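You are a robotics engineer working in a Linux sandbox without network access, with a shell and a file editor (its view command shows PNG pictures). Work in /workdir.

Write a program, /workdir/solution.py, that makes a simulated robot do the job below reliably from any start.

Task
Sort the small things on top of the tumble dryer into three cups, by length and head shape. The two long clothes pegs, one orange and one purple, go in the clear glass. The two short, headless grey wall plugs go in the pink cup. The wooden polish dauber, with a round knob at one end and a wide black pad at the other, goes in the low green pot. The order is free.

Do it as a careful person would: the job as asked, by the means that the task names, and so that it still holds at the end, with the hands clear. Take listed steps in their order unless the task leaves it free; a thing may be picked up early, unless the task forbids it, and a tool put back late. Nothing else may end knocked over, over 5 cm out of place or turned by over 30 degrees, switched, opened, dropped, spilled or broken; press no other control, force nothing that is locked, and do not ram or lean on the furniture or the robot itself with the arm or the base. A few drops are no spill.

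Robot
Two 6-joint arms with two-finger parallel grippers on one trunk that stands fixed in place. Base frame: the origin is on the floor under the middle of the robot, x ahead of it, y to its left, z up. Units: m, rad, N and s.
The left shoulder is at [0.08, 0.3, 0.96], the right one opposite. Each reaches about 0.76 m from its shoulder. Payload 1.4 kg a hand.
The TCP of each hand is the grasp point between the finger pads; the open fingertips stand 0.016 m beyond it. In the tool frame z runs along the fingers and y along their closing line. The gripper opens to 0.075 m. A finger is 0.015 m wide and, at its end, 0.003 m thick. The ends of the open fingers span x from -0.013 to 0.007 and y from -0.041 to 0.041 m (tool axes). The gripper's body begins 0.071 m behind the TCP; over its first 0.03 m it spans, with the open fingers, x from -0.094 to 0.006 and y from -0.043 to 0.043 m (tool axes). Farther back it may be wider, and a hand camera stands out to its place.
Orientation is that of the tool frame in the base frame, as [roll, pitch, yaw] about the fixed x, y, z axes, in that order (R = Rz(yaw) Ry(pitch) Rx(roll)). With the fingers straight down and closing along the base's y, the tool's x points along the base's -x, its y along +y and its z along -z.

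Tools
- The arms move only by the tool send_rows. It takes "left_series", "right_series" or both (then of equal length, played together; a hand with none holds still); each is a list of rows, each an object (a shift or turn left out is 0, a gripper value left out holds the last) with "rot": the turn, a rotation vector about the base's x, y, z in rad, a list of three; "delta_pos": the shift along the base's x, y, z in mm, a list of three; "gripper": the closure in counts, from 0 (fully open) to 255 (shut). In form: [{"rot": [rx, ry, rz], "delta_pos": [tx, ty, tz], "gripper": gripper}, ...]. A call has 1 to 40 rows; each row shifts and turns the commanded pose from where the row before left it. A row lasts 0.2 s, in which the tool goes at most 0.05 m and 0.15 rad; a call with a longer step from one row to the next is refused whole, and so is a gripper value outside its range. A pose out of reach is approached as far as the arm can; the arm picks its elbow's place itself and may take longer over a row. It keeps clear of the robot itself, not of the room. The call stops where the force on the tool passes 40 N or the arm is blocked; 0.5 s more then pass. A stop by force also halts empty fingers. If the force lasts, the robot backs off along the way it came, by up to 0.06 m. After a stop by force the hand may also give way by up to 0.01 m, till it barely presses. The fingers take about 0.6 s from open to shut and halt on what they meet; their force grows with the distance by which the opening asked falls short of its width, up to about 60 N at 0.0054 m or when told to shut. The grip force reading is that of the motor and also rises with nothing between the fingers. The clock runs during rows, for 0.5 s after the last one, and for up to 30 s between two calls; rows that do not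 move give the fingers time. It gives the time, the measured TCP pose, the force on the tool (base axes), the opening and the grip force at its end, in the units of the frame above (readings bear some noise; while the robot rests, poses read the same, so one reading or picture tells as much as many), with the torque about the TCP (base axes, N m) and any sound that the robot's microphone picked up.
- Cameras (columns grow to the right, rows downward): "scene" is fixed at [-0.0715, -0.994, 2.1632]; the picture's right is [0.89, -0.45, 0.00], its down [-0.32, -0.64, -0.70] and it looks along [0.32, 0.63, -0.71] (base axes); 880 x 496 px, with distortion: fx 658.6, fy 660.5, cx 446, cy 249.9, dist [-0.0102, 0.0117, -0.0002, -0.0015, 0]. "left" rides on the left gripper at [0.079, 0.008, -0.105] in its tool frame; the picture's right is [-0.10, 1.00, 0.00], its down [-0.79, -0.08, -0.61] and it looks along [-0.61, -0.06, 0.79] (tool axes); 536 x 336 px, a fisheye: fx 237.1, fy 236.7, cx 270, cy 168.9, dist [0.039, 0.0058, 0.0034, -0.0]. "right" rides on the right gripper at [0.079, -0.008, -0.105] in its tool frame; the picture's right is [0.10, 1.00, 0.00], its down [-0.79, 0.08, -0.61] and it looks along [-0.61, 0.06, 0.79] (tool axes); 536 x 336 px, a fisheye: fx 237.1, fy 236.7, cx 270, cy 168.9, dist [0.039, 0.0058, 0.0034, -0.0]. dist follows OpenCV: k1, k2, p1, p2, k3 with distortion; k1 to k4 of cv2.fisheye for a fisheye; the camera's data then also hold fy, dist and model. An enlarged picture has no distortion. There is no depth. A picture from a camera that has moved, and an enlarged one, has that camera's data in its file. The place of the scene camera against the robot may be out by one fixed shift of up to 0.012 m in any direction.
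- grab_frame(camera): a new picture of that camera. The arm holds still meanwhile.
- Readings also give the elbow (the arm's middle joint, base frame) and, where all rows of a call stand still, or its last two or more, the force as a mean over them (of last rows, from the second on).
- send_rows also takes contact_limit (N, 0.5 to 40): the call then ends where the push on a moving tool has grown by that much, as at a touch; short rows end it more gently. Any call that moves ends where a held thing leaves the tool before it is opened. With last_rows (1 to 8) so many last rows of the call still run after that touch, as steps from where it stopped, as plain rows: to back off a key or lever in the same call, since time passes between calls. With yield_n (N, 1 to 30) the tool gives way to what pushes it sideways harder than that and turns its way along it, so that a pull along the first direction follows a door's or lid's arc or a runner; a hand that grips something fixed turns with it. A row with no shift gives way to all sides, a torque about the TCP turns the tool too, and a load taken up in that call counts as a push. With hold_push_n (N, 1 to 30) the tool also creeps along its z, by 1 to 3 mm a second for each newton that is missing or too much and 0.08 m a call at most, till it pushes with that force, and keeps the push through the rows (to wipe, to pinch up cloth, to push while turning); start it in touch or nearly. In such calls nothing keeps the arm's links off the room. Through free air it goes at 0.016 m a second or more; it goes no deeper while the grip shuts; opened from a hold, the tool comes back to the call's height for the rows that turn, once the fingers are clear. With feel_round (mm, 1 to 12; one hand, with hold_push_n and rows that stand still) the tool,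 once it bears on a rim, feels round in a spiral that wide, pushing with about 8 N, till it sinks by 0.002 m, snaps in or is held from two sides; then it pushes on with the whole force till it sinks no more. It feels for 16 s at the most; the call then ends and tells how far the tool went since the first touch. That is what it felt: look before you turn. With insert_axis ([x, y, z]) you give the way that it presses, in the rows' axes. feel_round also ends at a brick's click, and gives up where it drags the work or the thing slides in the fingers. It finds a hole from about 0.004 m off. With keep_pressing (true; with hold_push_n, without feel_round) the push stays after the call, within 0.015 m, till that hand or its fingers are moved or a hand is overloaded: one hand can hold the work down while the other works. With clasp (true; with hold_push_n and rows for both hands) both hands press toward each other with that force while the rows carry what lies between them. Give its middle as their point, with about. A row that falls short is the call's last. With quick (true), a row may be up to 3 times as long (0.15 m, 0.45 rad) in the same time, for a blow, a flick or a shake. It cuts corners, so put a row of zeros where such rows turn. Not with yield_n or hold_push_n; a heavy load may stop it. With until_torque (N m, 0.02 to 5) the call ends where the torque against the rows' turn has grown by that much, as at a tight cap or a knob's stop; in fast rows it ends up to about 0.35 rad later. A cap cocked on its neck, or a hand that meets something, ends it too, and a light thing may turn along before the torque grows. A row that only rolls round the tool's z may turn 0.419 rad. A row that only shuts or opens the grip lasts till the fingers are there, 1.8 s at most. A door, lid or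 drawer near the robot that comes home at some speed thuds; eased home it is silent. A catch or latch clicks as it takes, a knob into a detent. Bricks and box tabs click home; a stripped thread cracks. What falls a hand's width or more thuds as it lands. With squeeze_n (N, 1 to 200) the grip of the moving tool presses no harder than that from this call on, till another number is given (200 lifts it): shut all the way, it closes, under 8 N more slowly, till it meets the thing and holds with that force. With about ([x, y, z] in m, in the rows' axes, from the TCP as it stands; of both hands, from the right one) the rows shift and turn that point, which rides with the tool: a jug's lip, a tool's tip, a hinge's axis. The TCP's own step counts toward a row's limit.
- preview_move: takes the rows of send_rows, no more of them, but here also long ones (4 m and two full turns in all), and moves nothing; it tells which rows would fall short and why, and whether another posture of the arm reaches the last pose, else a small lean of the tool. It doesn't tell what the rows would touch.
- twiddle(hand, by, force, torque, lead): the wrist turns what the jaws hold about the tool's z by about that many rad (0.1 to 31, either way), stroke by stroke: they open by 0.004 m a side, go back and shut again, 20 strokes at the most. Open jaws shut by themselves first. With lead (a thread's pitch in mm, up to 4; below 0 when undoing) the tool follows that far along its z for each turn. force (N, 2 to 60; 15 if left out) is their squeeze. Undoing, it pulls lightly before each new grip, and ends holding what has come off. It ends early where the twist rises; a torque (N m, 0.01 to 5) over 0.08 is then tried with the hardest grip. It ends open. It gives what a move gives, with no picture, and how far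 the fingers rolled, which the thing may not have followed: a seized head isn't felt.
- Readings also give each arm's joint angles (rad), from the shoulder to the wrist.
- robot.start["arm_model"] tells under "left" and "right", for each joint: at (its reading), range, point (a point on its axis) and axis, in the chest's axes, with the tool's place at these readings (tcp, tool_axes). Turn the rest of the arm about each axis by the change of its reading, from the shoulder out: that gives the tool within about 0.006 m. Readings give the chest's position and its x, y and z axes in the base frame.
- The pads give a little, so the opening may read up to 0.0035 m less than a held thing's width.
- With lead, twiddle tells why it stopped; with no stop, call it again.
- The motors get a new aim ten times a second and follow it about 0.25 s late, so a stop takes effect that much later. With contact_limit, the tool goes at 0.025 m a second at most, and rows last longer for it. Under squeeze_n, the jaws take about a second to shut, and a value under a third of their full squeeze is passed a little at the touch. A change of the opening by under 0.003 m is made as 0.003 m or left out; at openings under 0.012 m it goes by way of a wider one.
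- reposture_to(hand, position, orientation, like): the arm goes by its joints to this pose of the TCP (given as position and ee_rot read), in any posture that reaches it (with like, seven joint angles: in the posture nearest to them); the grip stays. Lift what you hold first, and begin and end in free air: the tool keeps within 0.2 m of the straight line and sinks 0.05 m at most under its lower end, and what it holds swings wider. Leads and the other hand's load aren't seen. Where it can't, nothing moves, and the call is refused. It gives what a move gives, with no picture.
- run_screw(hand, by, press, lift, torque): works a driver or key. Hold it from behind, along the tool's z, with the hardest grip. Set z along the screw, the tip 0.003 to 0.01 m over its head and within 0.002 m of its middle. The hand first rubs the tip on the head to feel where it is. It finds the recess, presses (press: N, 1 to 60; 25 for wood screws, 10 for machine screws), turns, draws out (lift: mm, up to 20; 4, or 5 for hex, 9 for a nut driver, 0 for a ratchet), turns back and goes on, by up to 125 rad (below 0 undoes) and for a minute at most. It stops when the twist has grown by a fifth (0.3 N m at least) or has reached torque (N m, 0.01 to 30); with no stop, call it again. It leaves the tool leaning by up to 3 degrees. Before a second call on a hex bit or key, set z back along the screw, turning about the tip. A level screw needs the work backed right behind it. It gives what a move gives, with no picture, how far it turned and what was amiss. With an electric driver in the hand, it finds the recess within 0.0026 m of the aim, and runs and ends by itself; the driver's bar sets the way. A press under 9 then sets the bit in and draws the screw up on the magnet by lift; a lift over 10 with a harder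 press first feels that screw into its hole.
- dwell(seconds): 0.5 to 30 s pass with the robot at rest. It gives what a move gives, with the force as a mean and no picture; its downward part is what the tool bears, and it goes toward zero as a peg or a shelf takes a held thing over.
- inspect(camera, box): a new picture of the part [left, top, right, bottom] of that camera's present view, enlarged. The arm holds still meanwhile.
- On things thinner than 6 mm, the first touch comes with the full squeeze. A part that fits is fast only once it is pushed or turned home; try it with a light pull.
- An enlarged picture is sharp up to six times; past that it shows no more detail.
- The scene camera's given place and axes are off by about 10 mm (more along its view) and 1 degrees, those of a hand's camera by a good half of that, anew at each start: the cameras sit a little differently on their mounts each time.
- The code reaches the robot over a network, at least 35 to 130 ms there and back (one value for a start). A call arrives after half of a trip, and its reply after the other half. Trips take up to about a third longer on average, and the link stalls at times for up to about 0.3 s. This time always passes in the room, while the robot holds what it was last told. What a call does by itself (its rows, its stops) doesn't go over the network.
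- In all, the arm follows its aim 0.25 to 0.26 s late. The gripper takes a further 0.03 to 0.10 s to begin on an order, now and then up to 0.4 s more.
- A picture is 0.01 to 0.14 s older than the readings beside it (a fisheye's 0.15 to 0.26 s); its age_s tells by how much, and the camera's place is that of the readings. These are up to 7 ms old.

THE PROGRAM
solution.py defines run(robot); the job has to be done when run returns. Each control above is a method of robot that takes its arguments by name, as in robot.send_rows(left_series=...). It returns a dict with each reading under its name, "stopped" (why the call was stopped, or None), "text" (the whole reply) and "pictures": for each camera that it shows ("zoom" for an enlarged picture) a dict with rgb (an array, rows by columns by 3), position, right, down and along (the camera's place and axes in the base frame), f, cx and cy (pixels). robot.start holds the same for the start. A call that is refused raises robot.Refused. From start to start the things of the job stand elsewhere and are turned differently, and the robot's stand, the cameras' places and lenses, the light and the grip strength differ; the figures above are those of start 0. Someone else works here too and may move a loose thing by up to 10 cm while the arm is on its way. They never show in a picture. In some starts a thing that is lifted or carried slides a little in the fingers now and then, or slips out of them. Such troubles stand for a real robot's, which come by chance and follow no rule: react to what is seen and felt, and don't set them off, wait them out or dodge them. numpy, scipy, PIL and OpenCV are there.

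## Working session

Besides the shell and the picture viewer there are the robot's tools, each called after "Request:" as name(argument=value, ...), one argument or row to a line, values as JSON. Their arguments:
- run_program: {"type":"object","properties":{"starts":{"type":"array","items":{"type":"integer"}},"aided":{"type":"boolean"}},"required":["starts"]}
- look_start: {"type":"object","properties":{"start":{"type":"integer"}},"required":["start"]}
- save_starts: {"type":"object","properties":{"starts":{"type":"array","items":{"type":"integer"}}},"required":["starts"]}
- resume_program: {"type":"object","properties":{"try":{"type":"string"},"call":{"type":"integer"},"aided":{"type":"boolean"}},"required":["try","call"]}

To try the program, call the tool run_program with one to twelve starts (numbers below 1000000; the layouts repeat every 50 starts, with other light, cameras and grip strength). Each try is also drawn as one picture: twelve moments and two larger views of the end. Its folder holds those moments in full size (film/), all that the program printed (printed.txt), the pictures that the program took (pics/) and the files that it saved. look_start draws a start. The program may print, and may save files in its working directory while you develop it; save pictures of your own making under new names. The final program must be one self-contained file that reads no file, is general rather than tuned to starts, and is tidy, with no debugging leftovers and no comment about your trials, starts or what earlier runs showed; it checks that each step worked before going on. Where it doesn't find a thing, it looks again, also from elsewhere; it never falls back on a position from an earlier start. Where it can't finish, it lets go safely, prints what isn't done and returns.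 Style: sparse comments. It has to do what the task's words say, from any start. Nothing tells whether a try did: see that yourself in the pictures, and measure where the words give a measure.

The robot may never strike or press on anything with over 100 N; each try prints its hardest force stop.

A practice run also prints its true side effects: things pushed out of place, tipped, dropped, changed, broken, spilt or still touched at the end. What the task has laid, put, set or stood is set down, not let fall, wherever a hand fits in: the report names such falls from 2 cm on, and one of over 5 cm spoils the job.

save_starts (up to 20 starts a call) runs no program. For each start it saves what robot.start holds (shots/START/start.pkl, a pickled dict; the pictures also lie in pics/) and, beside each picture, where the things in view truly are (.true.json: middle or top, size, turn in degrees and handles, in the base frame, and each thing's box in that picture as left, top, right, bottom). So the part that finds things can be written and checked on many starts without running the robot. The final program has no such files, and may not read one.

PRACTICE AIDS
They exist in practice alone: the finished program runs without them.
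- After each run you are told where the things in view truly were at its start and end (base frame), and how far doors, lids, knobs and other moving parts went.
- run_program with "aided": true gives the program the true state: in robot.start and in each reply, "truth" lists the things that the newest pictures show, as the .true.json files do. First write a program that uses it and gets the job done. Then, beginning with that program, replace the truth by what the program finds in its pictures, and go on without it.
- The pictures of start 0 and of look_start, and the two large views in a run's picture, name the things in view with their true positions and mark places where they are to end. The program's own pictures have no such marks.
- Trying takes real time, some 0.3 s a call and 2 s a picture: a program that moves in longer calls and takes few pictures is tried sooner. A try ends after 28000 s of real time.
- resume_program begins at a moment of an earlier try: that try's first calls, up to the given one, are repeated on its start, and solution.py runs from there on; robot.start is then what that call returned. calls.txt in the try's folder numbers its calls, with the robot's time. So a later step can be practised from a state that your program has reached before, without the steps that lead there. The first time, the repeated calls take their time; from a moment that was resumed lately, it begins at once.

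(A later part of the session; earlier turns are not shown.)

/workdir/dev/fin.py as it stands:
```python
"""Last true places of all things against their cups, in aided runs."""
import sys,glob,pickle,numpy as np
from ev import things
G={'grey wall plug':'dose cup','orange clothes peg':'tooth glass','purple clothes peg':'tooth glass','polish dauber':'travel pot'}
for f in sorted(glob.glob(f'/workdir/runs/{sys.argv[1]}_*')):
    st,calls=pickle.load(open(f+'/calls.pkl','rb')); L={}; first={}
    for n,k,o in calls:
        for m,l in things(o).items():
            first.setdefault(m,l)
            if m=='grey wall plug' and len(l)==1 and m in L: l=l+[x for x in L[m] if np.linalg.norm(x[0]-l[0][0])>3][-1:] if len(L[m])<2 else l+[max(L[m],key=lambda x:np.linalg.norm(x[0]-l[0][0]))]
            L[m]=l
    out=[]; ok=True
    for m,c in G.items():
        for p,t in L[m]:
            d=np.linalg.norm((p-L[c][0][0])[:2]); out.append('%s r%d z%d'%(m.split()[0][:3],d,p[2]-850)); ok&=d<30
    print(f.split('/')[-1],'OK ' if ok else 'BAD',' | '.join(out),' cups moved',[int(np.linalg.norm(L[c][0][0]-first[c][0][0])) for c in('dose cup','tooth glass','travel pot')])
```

Request:
run_program(
  starts=[301,302,303,305,306,307,308,312,313,317],
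  aided=true,
)

```text
start 301: the program ran to its end; ended at 369 s after 182 calls; force stops 0; side effects: none; picture: runs/015_start301/film.png
truly, at the start (base frame, m): grey wall plug middle [0.522, 0.197, 0.854], turned 7.0 degrees; grey wall plug middle [0.317, 0.153, 0.854], turned 177.0 degrees; orange clothes peg middle [0.53, -0.169, 0.855], turned 63.0 degrees; tooth glass top [0.661, -0.023, 0.862], turned 175.0 degrees; purple clothes peg middle [0.466, -0.194, 0.855], turned 62.0 degrees; polish dauber middle [0.528, 0.006, 0.892], turned 141.0 degrees; travel pot top [0.561, 0.085, 0.854], turned 166.0 degrees; purple clothes peg jaw middle [0.473, -0.2, 0.855], turned to -0.0 degrees (shut 0.0, open 20.0); tumble dryer water tank middle [0.368, 0.198, 0.768], slid to 0.0 (shut 0.0, open 0.2); orange clothes peg jaw middle [0.537, -0.175, 0.855], turned to -0.0 degrees (shut 0.0, open 20.0); pink dosing cup middle [0.594, 0.193, 0.88], turned -32.0 degrees; green travel pot middle [0.561, 0.085, 0.868], turned 166.0 degrees; tumble dryer program dial middle [0.286, 0.015, 0.776], turned to -0.0 degrees (shut 0.0, open 315.0); salt block middle [0.724, -0.19, 0.88], turned -88.0 degrees; tooth glass middle [0.661, -0.023, 0.896], turned 175.0 degrees; spin dryer lid middle [0.588, -0.55, 0.636], turned to -0.0 degrees (shut 0.0, open 100.0)
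truly, at the end (base frame, m): grey wall plug middle [0.597, 0.191, 0.858], turned -101.0 degrees; tooth glass top [0.661, -0.023, 0.862], turned 175.0 degrees; purple clothes peg middle [0.667, -0.03, 0.897], turned -147.0 degrees; polish dauber middle [0.562, 0.087, 0.896], turned 152.0 degrees; travel pot top [0.561, 0.085, 0.854], turned 165.0 degrees; tumble dryer start button middle [0.294, -0.245, 0.76], slid to -0.0 (shut 0.0, open 0.002); tumble dryer water tank middle [0.368, 0.198, 0.768], slid to 0.0 (shut 0.0, open 0.2)
truly, parts that move: purple clothes peg jaw turns from 0 (shut) to 20 (open) degrees: -0 at the start, -0 to -0 on the way, -0 at the end; tumble dryer water tank slides from 0 (shut) to 200 (open) mm: 0 at the start, 0 to 0 on the way, 0 at the end; orange clothes peg jaw turns from 0 (shut) to 20 (open) degrees: -0 at the start, -0 to -0 on the way, -0 at the end; tumble dryer program dial turns from 0 (shut) to 315 (open) degrees: -0 at the start, -0 to -0 on the way, -0 at the end; spin dryer lid turns from 0 (shut) to 100 (open) degrees: -0 at the start, -0 to -0 on the way, -0 at the end; tumble dryer power button slides from 0 (shut) to 2 (open) mm: -0 at the start, -0 to -0 on the way, -0 at the end; tumble dryer start button slides from 0 (shut) to 2 (open) mm: -0 at the start, -0 to -0 on the way, -0 at the end
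Looking again: the plug is not seen in its place

start 302: the program ran to its end; ended at 287 s after 158 calls; force stops 0; side effects: none; picture: runs/015_start302/film.png
truly, at the start (base frame, m): grey wall plug middle [0.462, -0.052, 0.854], turned 96.0 degrees; dose cup top [0.622, 0.145, 0.854], turned -169.0 degrees; grey wall plug middle [0.422, 0.173, 0.854], turned 55.0 degrees; orange clothes peg middle [0.387, -0.223, 0.855], turned 167.0 degrees; tooth glass top [0.62, -0.184, 0.862], turned 67.0 degrees; purple clothes peg middle [0.387, -0.124, 0.855], turned -162.0 degrees; polish dauber middle [0.528, -0.113, 0.892], turned -157.0 degrees; travel pot top [0.641, -0.01, 0.854], turned 147.0 degrees; orange clothes peg jaw middle [0.391, -0.214, 0.855], turned to -0.0 degrees (shut 0.0, open 20.0); tumble dryer start button middle [0.344, -0.245, 0.76], slid to -0.0 (shut 0.0, open 0.002); tumble dryer water tank middle [0.418, 0.198, 0.768], slid to 0.0 (shut 0.0, open 0.2); purple clothes peg jaw middle [0.385, -0.114, 0.855], turned to -0.0 degrees (shut 0.0, open 20.0); tumble dryer power button middle [0.344, -0.14, 0.76], slid to -0.0 (shut 0.0, open 0.002); tooth glass middle [0.62, -0.184, 0.896], turned 67.0 degrees; pink dosing cup middle [0.622, 0.145, 0.88], turned -169.0 degrees; tumble dryer program dial middle [0.336, 0.015, 0.776], turned to -0.0 degrees (shut 0.0, open 315.0)
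truly, at the end (base frame, m): grey wall plug middle [0.621, 0.134, 0.858], turned 0.0 degrees; tooth glass top [0.62, -0.184, 0.862], turned 67.0 degrees; purple clothes peg middle [0.623, -0.195, 0.9], turned -180.0 degrees; polish dauber middle [0.637, -0.009, 0.896], turned -145.0 degrees; travel pot top [0.641, -0.01, 0.854], turned 147.0 degrees; tumble dryer start button middle [0.344, -0.245, 0.76], slid to -0.0 (shut 0.0, open 0.002); tumble dryer water tank middle [0.418, 0.198, 0.768], slid to 0.0 (shut 0.0, open 0.2)
truly, parts that move: orange clothes peg jaw turns from 0 (shut) to 20 (open) degrees: -0 at the start, -0 to -0 on the way, -0 at the end; tumble dryer start button slides from 0 (shut) to 2 (open) mm: -0 at the start, -0 to -0 on the way, -0 at the end; tumble dryer water tank slides from 0 (shut) to 200 (open) mm: 0 at the start, 0 to 0 on the way, 0 at the end; purple clothes peg jaw turns from 0 (shut) to 20 (open) degrees: -0 at the start, -0 to -0 on the way, -0 at the end; tumble dryer power button slides from 0 (shut) to 2 (open) mm: -0 at the start, -0 to -0 on the way, -0 at the end; tumble dryer program dial turns from 0 (shut) to 315 (open) degrees: -0 at the start, -0 to -0 on the way, -0 at the end

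start 303: the program ran to its end; ended at 281 s after 154 calls; force stops 0; side effects: none; picture: runs/015_start303/film.png
truly, at the start (base frame, m): grey wall plug middle [0.57, 0.164, 0.854], turned -42.0 degrees; dose cup top [0.632, 0.034, 0.854], turned -116.0 degrees; grey wall plug middle [0.427, 0.108, 0.854], turned -76.0 degrees; orange clothes peg middle [0.456, -0.204, 0.855], turned 142.0 degrees; tooth glass top [0.59, -0.22, 0.862], turned -5.0 degrees; purple clothes peg middle [0.513, -0.225, 0.855], turned 82.0 degrees; polish dauber middle [0.567, -0.138, 0.892], turned 170.0 degrees; travel pot top [0.657, -0.076, 0.854], turned 64.0 degrees; tumble dryer start button middle [0.394, -0.295, 0.76], slid to -0.0 (shut 0.0, open 0.002); orange clothes peg jaw middle [0.463, -0.197, 0.855], turned to -0.0 degrees (shut 0.0, open 20.0); purple clothes peg jaw middle [0.522, -0.228, 0.855], turned to -0.0 degrees (shut 0.0, open 20.0); tumble dryer power button middle [0.394, -0.19, 0.76], slid to -0.0 (shut 0.0, open 0.002); tumble dryer water tank middle [0.468, 0.148, 0.768], slid to 0.0 (shut 0.0, open 0.2); tooth glass middle [0.59, -0.22, 0.896], turned -5.0 degrees; tumble dryer program dial middle [0.386, -0.035, 0.776], turned to -0.0 degrees (shut 0.0, open 315.0); green travel pot middle [0.657, -0.076, 0.868], turned 64.0 degrees
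truly, at the end (base frame, m): grey wall plug middle [0.645, 0.026, 0.88], turned 66.0 degrees; dose cup top [0.631, 0.033, 0.854], turned -115.0 degrees; grey wall plug middle [0.628, 0.032, 0.858], turned -101.0 degrees; tooth glass top [0.59, -0.22, 0.862], turned -5.0 degrees; purple clothes peg middle [0.591, -0.221, 0.9], turned -160.0 degrees; polish dauber middle [0.655, -0.075, 0.896], turned 176.0 degrees; travel pot top [0.657, -0.076, 0.854], turned 64.0 degrees; tumble dryer start button middle [0.394, -0.295, 0.76], slid to -0.0 (shut 0.0, open 0.002); tumble dryer power button middle [0.394, -0.19, 0.76], slid to -0.0 (shut 0.0, open 0.002); purple clothes peg jaw middle [0.59, -0.211, 0.899], turned to -0.0 degrees (shut 0.0, open 20.0); tooth glass middle [0.59, -0.22, 0.896], turned -5.0 degrees
truly, parts that move: tumble dryer start button slides from 0 (shut) to 2 (open) mm: -0 at the start, -0 to -0 on the way, -0 at the end; orange clothes peg jaw turns from 0 (shut) to 20 (open) degrees: -0 at the start, -0 to -0 on the way, -0 at the end; purple clothes peg jaw turns from 0 (shut) to 20 (open) degrees: -0 at the start, -0 to -0 on the way, -0 at the end; tumble dryer power button slides from 0 (shut) to 2 (open) mm: -0 at the start, -0 to -0 on the way, -0 at the end; tumble dryer water tank slides from 0 (shut) to 200 (open) mm: 0 at the start, 0 to 0 on the way, 0 at the end; tumble dryer program dial turns from 0 (shut) to 315 (open) degrees: -0 at the start, -0 to -0 on the way, -0 at the end

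start 305: the program ran to its end; ended at 356 s after 192 calls; force stops 0; side effects: none; picture: runs/015_start305/film.png
truly, at the start (base frame, m): grey wall plug middle [0.448, 0.121, 0.854], turned 81.0 degrees; dose cup top [0.538, 0.21, 0.854], turned 137.0 degrees; grey wall plug middle [0.409, 0.238, 0.854], turned 71.0 degrees; orange clothes peg middle [0.401, -0.154, 0.855], turned 174.0 degrees; purple clothes peg middle [0.459, -0.093, 0.855], turned 59.0 degrees; polish dauber middle [0.481, 0.016, 0.892], turned -42.0 degrees; travel pot top [0.581, -0.104, 0.854], turned 155.0 degrees; tooth glass middle [0.439, -0.251, 0.896], turned 150.0 degrees; tumble dryer water tank middle [0.418, 0.198, 0.768], slid to 0.0 (shut 0.0, open 0.2); pink dosing cup middle [0.538, 0.21, 0.88], turned 137.0 degrees; orange clothes peg jaw middle [0.404, -0.145, 0.855], turned to -0.0 degrees (shut 0.0, open 20.0); purple clothes peg jaw middle [0.466, -0.1, 0.855], turned to -0.0 degrees (shut 0.0, open 20.0); green travel pot middle [0.581, -0.104, 0.868], turned 155.0 degrees; salt block middle [0.735, -0.24, 0.88], turned -88.0 degrees; tumble dryer power button middle [0.344, -0.14, 0.76], slid to -0.0 (shut 0.0, open 0.002); tumble dryer program dial middle [0.336, 0.015, 0.776], turned to -0.0 degrees (shut 0.0, open 315.0)
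truly, at the end (base frame, m): dose cup top [0.538, 0.21, 0.854], turned 136.0 degrees; orange clothes peg middle [0.445, -0.253, 0.885], turned 171.0 degrees; tooth glass top [0.44, -0.251, 0.862], turned 152.0 degrees; purple clothes peg middle [0.441, -0.257, 0.904], turned 179.0 degrees; polish dauber middle [0.581, -0.103, 0.896], turned -53.0 degrees; travel pot top [0.581, -0.104, 0.854], turned 155.0 degrees; purple clothes peg jaw middle [0.443, -0.247, 0.905], turned to -0.0 degrees (shut 0.0, open 20.0); orange clothes peg jaw middle [0.441, -0.252, 0.894], turned to -0.0 degrees (shut 0.0, open 20.0); tooth glass middle [0.44, -0.251, 0.896], turned 152.0 degrees; tumble dryer start button middle [0.344, -0.245, 0.76], slid to -0.0 (shut 0.0, open 0.002); pink dosing cup middle [0.538, 0.21, 0.88], turned 136.0 degrees; tumble dryer water tank middle [0.418, 0.198, 0.768], slid to 0.0 (shut 0.0, open 0.2)
truly, parts that move: tumble dryer water tank slides from 0 (shut) to 200 (open) mm: 0 at the start, 0 to 0 on the way, 0 at the end; orange clothes peg jaw turns from 0 (shut) to 20 (open) degrees: -0 at the start, -0 to -0 on the way, -0 at the end; purple clothes peg jaw turns from 0 (shut) to 20 (open) degrees: -0 at the start, -0 to -0 on the way, -0 at the end; tumble dryer power button slides from 0 (shut) to 2 (open) mm: -0 at the start, -0 to -0 on the way, -0 at the end; tumble dryer program dial turns from 0 (shut) to 315 (open) degrees: -0 at the start, -0 to -0 on the way, -0 at the end; tumble dryer start button slides from 0 (shut) to 2 (open) mm: -0 at the start, -0 to -0 on the way, -0 at the end

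start 306: the program ran to its end; ended at 298 s after 160 calls; force stops 0; side effects: none; picture: runs/015_start306/film.png
truly, at the start (base frame, m): grey wall plug middle [0.461, 0.227, 0.854], turned -130.0 degrees; dose cup top [0.584, 0.221, 0.854], turned 28.0 degrees; orange clothes peg middle [0.58, -0.153, 0.855], turned 163.0 degrees; tooth glass top [0.575, 0.024, 0.862], turned -130.0 degrees; purple clothes peg middle [0.376, -0.092, 0.855], turned -47.0 degrees; polish dauber middle [0.566, 0.121, 0.892], turned -97.0 degrees; travel pot top [0.716, 0.109, 0.854], turned 144.0 degrees; tumble dryer water tank middle [0.418, 0.248, 0.768], slid to 0.0 (shut 0.0, open 0.2); tumble dryer start button middle [0.344, -0.195, 0.76], slid to -0.0 (shut 0.0, open 0.002); pink dosing cup middle [0.584, 0.221, 0.88], turned 28.0 degrees; purple clothes peg jaw middle [0.368, -0.097, 0.855], turned to -0.0 degrees (shut 0.0, open 20.0); orange clothes peg jaw middle [0.584, -0.144, 0.855], turned to -0.0 degrees (shut 0.0, open 20.0); tumble dryer power button middle [0.344, -0.09, 0.76], slid to -0.0 (shut 0.0, open 0.002); tumble dryer program dial middle [0.336, 0.065, 0.776], turned to -0.0 degrees (shut 0.0, open 315.0); tooth glass middle [0.575, 0.024, 0.896], turned -130.0 degrees; green travel pot middle [0.716, 0.109, 0.868], turned 144.0 degrees
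truly, at the end (base frame, m): dose cup top [0.584, 0.221, 0.854], turned 28.0 degrees; orange clothes peg middle [0.579, 0.021, 0.887], turned -157.0 degrees; tooth glass top [0.575, 0.024, 0.862], turned -130.0 degrees; purple clothes peg middle [0.578, 0.021, 0.9], turned -146.0 degrees; polish dauber middle [0.713, 0.109, 0.896], turned -89.0 degrees; travel pot top [0.715, 0.109, 0.854], turned 144.0 degrees; tumble dryer water tank middle [0.418, 0.248, 0.768], slid to 0.0 (shut 0.0, open 0.2); tumble dryer start button middle [0.344, -0.195, 0.76], slid to -0.0 (shut 0.0, open 0.002); pink dosing cup middle [0.584, 0.221, 0.88], turned 28.0 degrees
truly, parts that move: tumble dryer water tank slides from 0 (shut) to 200 (open) mm: 0 at the start, 0 to 0 on the way, 0 at the end; tumble dryer start button slides from 0 (shut) to 2 (open) mm: -0 at the start, -0 to -0 on the way, -0 at the end; purple clothes peg jaw turns from 0 (shut) to 20 (open) degrees: -0 at the start, -0 to -0 on the way, -0 at the end; orange clothes peg jaw turns from 0 (shut) to 20 (open) degrees: -0 at the start, -0 to -0 on the way, -0 at the end; tumble dryer power button slides from 0 (shut) to 2 (open) mm: -0 at the start, -0 to -0 on the way, -0 at the end; tumble dryer program dial turns from 0 (shut) to 315 (open) degrees: -0 at the start, -0 to -0 on the way, -0 at the end; tumble dryer door turns from 0 (shut) to 130 (open) degrees: 0 at the start, 0 to 0 on the way, 0 at the end

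start 307: the program ran to its end; ended at 359 s after 188 calls; force stops 0; side effects: none; picture: runs/015_start307/film.png
truly, at the start (base frame, m): grey wall plug middle [0.435, 0.236, 0.854], turned 4.0 degrees; dose cup top [0.609, 0.206, 0.854], turned -115.0 degrees; grey wall plug middle [0.513, 0.281, 0.854], turned 103.0 degrees; orange clothes peg middle [0.497, -0.015, 0.855], turned -153.0 degrees; tooth glass top [0.616, -0.135, 0.862], turned -64.0 degrees; purple clothes peg middle [0.446, -0.191, 0.855], turned 167.0 degrees; polish dauber middle [0.562, 0.049, 0.892], turned -156.0 degrees; travel pot top [0.657, 0.027, 0.854], turned 125.0 degrees; purple clothes peg jaw middle [0.45, -0.182, 0.855], turned to -0.0 degrees (shut 0.0, open 20.0); tumble dryer water tank middle [0.468, 0.248, 0.768], slid to 0.0 (shut 0.0, open 0.2); tumble dryer start button middle [0.394, -0.195, 0.76], slid to -0.0 (shut 0.0, open 0.002); pink dosing cup middle [0.609, 0.206, 0.88], turned -115.0 degrees; tumble dryer power button middle [0.394, -0.09, 0.76], slid to -0.0 (shut 0.0, open 0.002); tumble dryer program dial middle [0.386, 0.065, 0.776], turned to -0.0 degrees (shut 0.0, open 315.0); tooth glass middle [0.616, -0.135, 0.896], turned -64.0 degrees; orange clothes peg jaw middle [0.494, -0.005, 0.855], turned to -0.0 degrees (shut 0.0, open 20.0)
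truly, at the end (base frame, m): dose cup top [0.608, 0.207, 0.854], turned -115.0 degrees; orange clothes peg middle [0.62, -0.142, 0.887], turned -162.0 degrees; tooth glass top [0.616, -0.135, 0.862], turned -64.0 degrees; purple clothes peg middle [0.613, -0.127, 0.898], turned -161.0 degrees; polish dauber middle [0.656, 0.028, 0.896], turned -156.0 degrees; travel pot top [0.657, 0.027, 0.854], turned 125.0 degrees; tumble dryer water tank middle [0.468, 0.248, 0.768], slid to 0.0 (shut 0.0, open 0.2)
truly, parts that move: purple clothes peg jaw turns from 0 (shut) to 20 (open) degrees: -0 at the start, -0 to -0 on the way, -0 at the end; tumble dryer water tank slides from 0 (shut) to 200 (open) mm: 0 at the start, 0 to 0 on the way, 0 at the end; tumble dryer start button slides from 0 (shut) to 2 (open) mm: -0 at the start, -0 to -0 on the way, -0 at the end; tumble dryer power button slides from 0 (shut) to 2 (open) mm: -0 at the start, -0 to -0 on the way, -0 at the end; tumble dryer program dial turns from 0 (shut) to 315 (open) degrees: -0 at the start, -0 to -0 on the way, -0 at the end; orange clothes peg jaw turns from 0 (shut) to 20 (open) degrees: -0 at the start, -0 to -0 on the way, -0 at the end
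Looking again: the plug is not seen in its place

start 308: the program ran to its end; ended at 296 s after 153 calls; force stops 0; side effects: none; picture: runs/015_start308/film.png
truly, at the start (base frame, m): grey wall plug middle [0.435, 0.167, 0.854], turned -69.0 degrees; dose cup top [0.531, 0.261, 0.854], turned 168.0 degrees; grey wall plug middle [0.411, 0.292, 0.854], turned 118.0 degrees; orange clothes peg middle [0.399, -0.069, 0.855], turned 1.0 degrees; tooth glass top [0.597, -0.185, 0.862], turned -113.0 degrees; purple clothes peg middle [0.503, -0.172, 0.855], turned -104.0 degrees; polish dauber middle [0.513, 0.159, 0.892], turned -134.0 degrees; travel pot top [0.642, 0.047, 0.854], turned -180.0 degrees; tumble dryer water tank middle [0.418, 0.248, 0.768], slid to 0.0 (shut 0.0, open 0.2); pink dosing cup middle [0.531, 0.261, 0.88], turned 168.0 degrees; purple clothes peg jaw middle [0.494, -0.168, 0.855], turned to -0.0 degrees (shut 0.0, open 20.0); tumble dryer start button middle [0.344, -0.195, 0.76], slid to -0.0 (shut 0.0, open 0.002); orange clothes peg jaw middle [0.397, -0.079, 0.855], turned to -0.0 degrees (shut 0.0, open 20.0); tooth glass middle [0.597, -0.185, 0.896], turned -113.0 degrees; tumble dryer power button middle [0.344, -0.09, 0.76], slid to -0.0 (shut 0.0, open 0.002); tumble dryer program dial middle [0.336, 0.065, 0.776], turned to -0.0 degrees (shut 0.0, open 315.0)
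truly, at the end (base frame, m): dose cup top [0.531, 0.26, 0.854], turned 168.0 degrees; tooth glass top [0.597, -0.185, 0.862], turned -113.0 degrees; purple clothes peg middle [0.6, -0.191, 0.9], turned -165.0 degrees; polish dauber middle [0.646, 0.046, 0.896], turned -134.0 degrees; travel pot top [0.642, 0.047, 0.854], turned -180.0 degrees; pink dosing cup middle [0.531, 0.26, 0.88], turned 168.0 degrees; tumble dryer water tank middle [0.418, 0.248, 0.768], slid to 0.0 (shut 0.0, open 0.2); tumble dryer start button middle [0.344, -0.195, 0.76], slid to -0.0 (shut 0.0, open 0.002)
truly, parts that move: tumble dryer water tank slides from 0 (shut) to 200 (open) mm: 0 at the start, 0 to 0 on the way, 0 at the end; purple clothes peg jaw turns from 0 (shut) to 20 (open) degrees: -0 at the start, -0 to -0 on the way, -0 at the end; tumble dryer start button slides from 0 (shut) to 2 (open) mm: -0 at the start, -0 to -0 on the way, -0 at the end; orange clothes peg jaw turns from 0 (shut) to 20 (open) degrees: -0 at the start, -0 to -0 on the way, -0 at the end; tumble dryer power button slides from 0 (shut) to 2 (open) mm: -0 at the start, -0 to -0 on the way, -0 at the end; tumble dryer program dial turns from 0 (shut) to 315 (open) degrees: -0 at the start, -0 to -0 on the way, -0 at the end

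start 312: the program ran to its end; ended at 276 s after 149 calls; force stops 0; side effects: none; picture: runs/015_start312/film.png
truly, at the start (base frame, m): grey wall plug middle [0.426, 0.176, 0.854], turned -51.0 degrees; dose cup top [0.568, 0.218, 0.854], turned -5.0 degrees; grey wall plug middle [0.501, 0.065, 0.854], turned 158.0 degrees; orange clothes peg middle [0.502, -0.107, 0.855], turned 125.0 degrees; tooth glass top [0.49, -0.298, 0.862], turned 151.0 degrees; purple clothes peg middle [0.504, -0.198, 0.855], turned -147.0 degrees; polish dauber middle [0.573, -0.148, 0.892], turned 151.0 degrees; travel pot top [0.653, -0.058, 0.854], turned 109.0 degrees; tumble dryer start button middle [0.394, -0.295, 0.76], slid to -0.0 (shut 0.0, open 0.002); tooth glass middle [0.49, -0.298, 0.896], turned 151.0 degrees; tumble dryer power button middle [0.394, -0.19, 0.76], slid to -0.0 (shut 0.0, open 0.002); pink dosing cup middle [0.568, 0.218, 0.88], turned -5.0 degrees; tumble dryer water tank middle [0.468, 0.148, 0.768], slid to 0.0 (shut 0.0, open 0.2); purple clothes peg jaw middle [0.5, -0.189, 0.855], turned to -0.0 degrees (shut 0.0, open 20.0); orange clothes peg jaw middle [0.511, -0.103, 0.855], turned to -0.0 degrees (shut 0.0, open 20.0); tumble dryer program dial middle [0.386, -0.035, 0.776], turned to -0.0 degrees (shut 0.0, open 315.0)
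truly, at the end (base frame, m): dose cup top [0.568, 0.218, 0.854], turned -5.0 degrees; orange clothes peg middle [0.492, -0.304, 0.887], turned 177.0 degrees; tooth glass top [0.49, -0.298, 0.862], turned 151.0 degrees; purple clothes peg middle [0.491, -0.304, 0.899], turned 176.0 degrees; polish dauber middle [0.655, -0.057, 0.896], turned 156.0 degrees; travel pot top [0.653, -0.058, 0.854], turned 109.0 degrees; purple clothes peg jaw middle [0.493, -0.294, 0.9], turned to -0.0 degrees (shut 0.0, open 20.0); tooth glass middle [0.49, -0.298, 0.896], turned 151.0 degrees; orange clothes peg jaw middle [0.493, -0.294, 0.888], turned to -0.0 degrees (shut 0.0, open 20.0); tumble dryer start button middle [0.394, -0.295, 0.76], slid to -0.0 (shut 0.0, open 0.002); tumble dryer power button middle [0.394, -0.19, 0.76], slid to -0.0 (shut 0.0, open 0.002)
truly, parts that move: tumble dryer start button slides from 0 (shut) to 2 (open) mm: -0 at the start, -0 to -0 on the way, -0 at the end; tumble dryer power button slides from 0 (shut) to 2 (open) mm: -0 at the start, -0 to -0 on the way, -0 at the end; tumble dryer water tank slides from 0 (shut) to 200 (open) mm: 0 at the start, 0 to 0 on the way, 0 at the end; purple clothes peg jaw turns from 0 (shut) to 20 (open) degrees: -0 at the start, -0 to -0 on the way, -0 at the end; orange clothes peg jaw turns from 0 (shut) to 20 (open) degrees: -0 at the start, -0 to -0 on the way, -0 at the end; tumble dryer program dial turns from 0 (shut) to 315 (open) degrees: -0 at the start, -0 to -0 on the way, -0 at the end

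start 313: the program ran to its end; ended at 289 s after 158 calls; force stops 0; side effects: none; picture: runs/015_start313/film.png
truly, at the start (base frame, m): grey wall plug middle [0.579, 0.197, 0.854], turned 121.0 degrees; dose cup top [0.56, 0.31, 0.854], turned 7.0 degrees; grey wall plug middle [0.429, 0.332, 0.854], turned -23.0 degrees; orange clothes peg middle [0.448, -0.06, 0.855], turned 111.0 degrees; tooth glass top [0.598, -0.06, 0.862], turned 1.0 degrees; purple clothes peg middle [0.432, 0.051, 0.855], turned -87.0 degrees; polish dauber middle [0.582, 0.075, 0.892], turned -179.0 degrees; travel pot top [0.737, 0.167, 0.854], turned -145.0 degrees; tumble dryer water tank middle [0.468, 0.248, 0.768], slid to 0.0 (shut 0.0, open 0.2); pink dosing cup middle [0.56, 0.31, 0.88], turned 7.0 degrees; tumble dryer start button middle [0.394, -0.195, 0.76], slid to -0.0 (shut 0.0, open 0.002); tumble dryer power button middle [0.394, -0.09, 0.76], slid to -0.0 (shut 0.0, open 0.002); purple clothes peg jaw middle [0.422, 0.052, 0.855], turned to -0.0 degrees (shut 0.0, open 20.0); orange clothes peg jaw middle [0.458, -0.058, 0.855], turned to -0.0 degrees (shut 0.0, open 20.0); tumble dryer program dial middle [0.386, 0.065, 0.776], turned to -0.0 degrees (shut 0.0, open 315.0); tooth glass middle [0.598, -0.06, 0.896], turned 1.0 degrees
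truly, at the end (base frame, m): grey wall plug middle [0.561, 0.312, 0.858], turned 90.0 degrees; dose cup top [0.559, 0.311, 0.854], turned 6.0 degrees; grey wall plug middle [0.56, 0.313, 0.866], turned -89.0 degrees; orange clothes peg middle [0.612, -0.058, 0.897], turned -179.0 degrees; tooth glass top [0.598, -0.06, 0.862], turned 0.0 degrees; purple clothes peg middle [0.605, -0.067, 0.888], turned -175.0 degrees; polish dauber middle [0.735, 0.168, 0.896], turned -166.0 degrees; travel pot top [0.737, 0.167, 0.854], turned -145.0 degrees; pink dosing cup middle [0.559, 0.311, 0.88], turned 6.0 degrees; tumble dryer water tank middle [0.468, 0.248, 0.768], slid to 0.0 (shut 0.0, open 0.2); tumble dryer start button middle [0.394, -0.195, 0.76], slid to -0.0 (shut 0.0, open 0.002)
truly, parts that move: tumble dryer water tank slides from 0 (shut) to 200 (open) mm: 0 at the start, 0 to 0 on the way, 0 at the end; tumble dryer start button slides from 0 (shut) to 2 (open) mm: -0 at the start, -0 to -0 on the way, -0 at the end; tumble dryer power button slides from 0 (shut) to 2 (open) mm: -0 at the start, -0 to -0 on the way, -0 at the end; purple clothes peg jaw turns from 0 (shut) to 20 (open) degrees: -0 at the start, -0 to -0 on the way, -0 at the end; orange clothes peg jaw turns from 0 (shut) to 20 (open) degrees: -0 at the start, -0 to -0 on the way, -0 at the end; tumble dryer program dial turns from 0 (shut) to 315 (open) degrees: -0 at the start, -0 to -0 on the way, -0 at the end

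start 317: the program ran to its end; ended at 293 s after 151 calls; force stops 0; side effects: none; picture: runs/015_start317/film.png
truly, at the start (base frame, m): grey wall plug middle [0.486, 0.27, 0.854], turned 159.0 degrees; dose cup top [0.564, 0.132, 0.854], turned -15.0 degrees; grey wall plug middle [0.494, 0.211, 0.854], turned 134.0 degrees; orange clothes peg middle [0.534, -0.033, 0.855], turned 71.0 degrees; tooth glass top [0.624, -0.207, 0.862], turned -76.0 degrees; purple clothes peg middle [0.548, -0.217, 0.855], turned -99.0 degrees; polish dauber middle [0.592, 0.016, 0.892], turned -21.0 degrees; travel pot top [0.689, -0.021, 0.854], turned -94.0 degrees; tumble dryer start button middle [0.394, -0.245, 0.76], slid to -0.0 (shut 0.0, open 0.002); purple clothes peg jaw middle [0.539, -0.214, 0.855], turned to -0.0 degrees (shut 0.0, open 20.0); tumble dryer water tank middle [0.468, 0.198, 0.768], slid to 0.0 (shut 0.0, open 0.2); tumble dryer power button middle [0.394, -0.14, 0.76], slid to -0.0 (shut 0.0, open 0.002); pink dosing cup middle [0.564, 0.132, 0.88], turned -15.0 degrees; tooth glass middle [0.624, -0.207, 0.896], turned -76.0 degrees; orange clothes peg jaw middle [0.543, -0.038, 0.855], turned to -0.0 degrees (shut 0.0, open 20.0); tumble dryer program dial middle [0.386, 0.015, 0.776], turned to -0.0 degrees (shut 0.0, open 315.0)
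truly, at the end (base frame, m): dose cup top [0.563, 0.131, 0.854], turned -14.0 degrees; orange clothes peg middle [0.638, -0.212, 0.896], turned -174.0 degrees; tooth glass top [0.624, -0.207, 0.862], turned -76.0 degrees; purple clothes peg middle [0.619, -0.192, 0.898], turned -158.0 degrees; polish dauber middle [0.688, -0.017, 0.896], turned -27.0 degrees; travel pot top [0.689, -0.021, 0.854], turned -94.0 degrees; tumble dryer start button middle [0.394, -0.245, 0.76], slid to -0.0 (shut 0.0, open 0.002)
truly, parts that move: tumble dryer start button slides from 0 (shut) to 2 (open) mm: -0 at the start, -0 to -0 on the way, -0 at the end; purple clothes peg jaw turns from 0 (shut) to 20 (open) degrees: -0 at the start, -0 to -0 on the way, -0 at the end; tumble dryer water tank slides from 0 (shut) to 200 (open) mm: 0 at the start, 0 to 0 on the way, 0 at the end; tumble dryer power button slides from 0 (shut) to 2 (open) mm: -0 at the start, -0 to -0 on the way, -0 at the end; orange clothes peg jaw turns from 0 (shut) to 20 (open) degrees: -0 at the start, -0 to -0 on the way, -0 at the end; tumble dryer program dial turns from 0 (shut) to 315 (open) degrees: -0 at the start, -0 to -0 on the way, -0 at the end
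```

```bash
cd /workdir/dev; export OMP_NUM_THREADS=1 OPENBLAS_NUM_THREADS=1; python fin.py 015 2>&1 | tail -80
```

```text
015_start301 OK  gre r8 z8 | gre r2 z8 | ora r14 z47 | pur r9 z47 | pol r2 z46  cups moved [1, 0, 0]
015_start302 OK  gre r3 z8 | gre r11 z8 | ora r7 z37 | pur r11 z50 | pol r4 z46  cups moved [1, 0, 0]
015_start303 OK  gre r15 z30 | gre r3 z8 | ora r6 z37 | pur r1 z50 | pol r2 z46  cups moved [1, 0, 0]
015_start305 OK  gre r7 z8 | gre r12 z8 | ora r5 z35 | pur r6 z54 | pol r1 z46  cups moved [0, 1, 0]
015_start306 OK  gre r7 z8 | gre r11 z8 | ora r5 z37 | pur r4 z50 | pol r2 z46  cups moved [0, 0, 1]
015_start307 OK  gre r11 z8 | gre r5 z8 | ora r8 z37 | pur r8 z48 | pol r1 z46  cups moved [1, 0, 0]
015_start308 OK  gre r2 z16 | gre r2 z8 | ora r5 z37 | pur r6 z50 | pol r4 z46  cups moved [1, 0, 0]
015_start312 OK  gre r2 z8 | gre r1 z16 | ora r6 z37 | pur r6 z49 | pol r2 z46  cups moved [0, 0, 0]
015_start313 OK  gre r2 z8 | gre r2 z16 | ora r14 z47 | pur r9 z38 | pol r2 z46  cups moved [1, 0, 0]
015_start317 OK  gre r1 z16 | gre r6 z8 | ora r14 z46 | pur r15 z48 | pol r4 z46  cups moved [1, 0, 0]
```

```bash
cd /workdir; cat src/build.sh; wc -l src/*.py; ls runs | tail -15
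```

```text
#!/bin/bash
cd /workdir/src; cat a_base.py b_cal.py c_things.py d_arm.py e_job.py > /workdir/dev/final.py
cat /workdir/dev/final.py z_dev.py > /workdir/dev/devsol.py
if [ "$1" = final ]; then cp /workdir/dev/final.py /workdir/solution.py; else cp /workdir/dev/devsol.py /workdir/solution.py; fi
  113 src/a_base.py
  197 src/b_cal.py
  257 src/c_things.py
  228 src/d_arm.py
  293 src/e_job.py
   62 src/z_dev.py
 1150 total
014_start219
014_start220
014_start223
014_start230
014_start231
015_start301
015_start302
015_start303
015_start305
015_start306
015_start307
015_start308
015_start312
015_start313
015_start317
```

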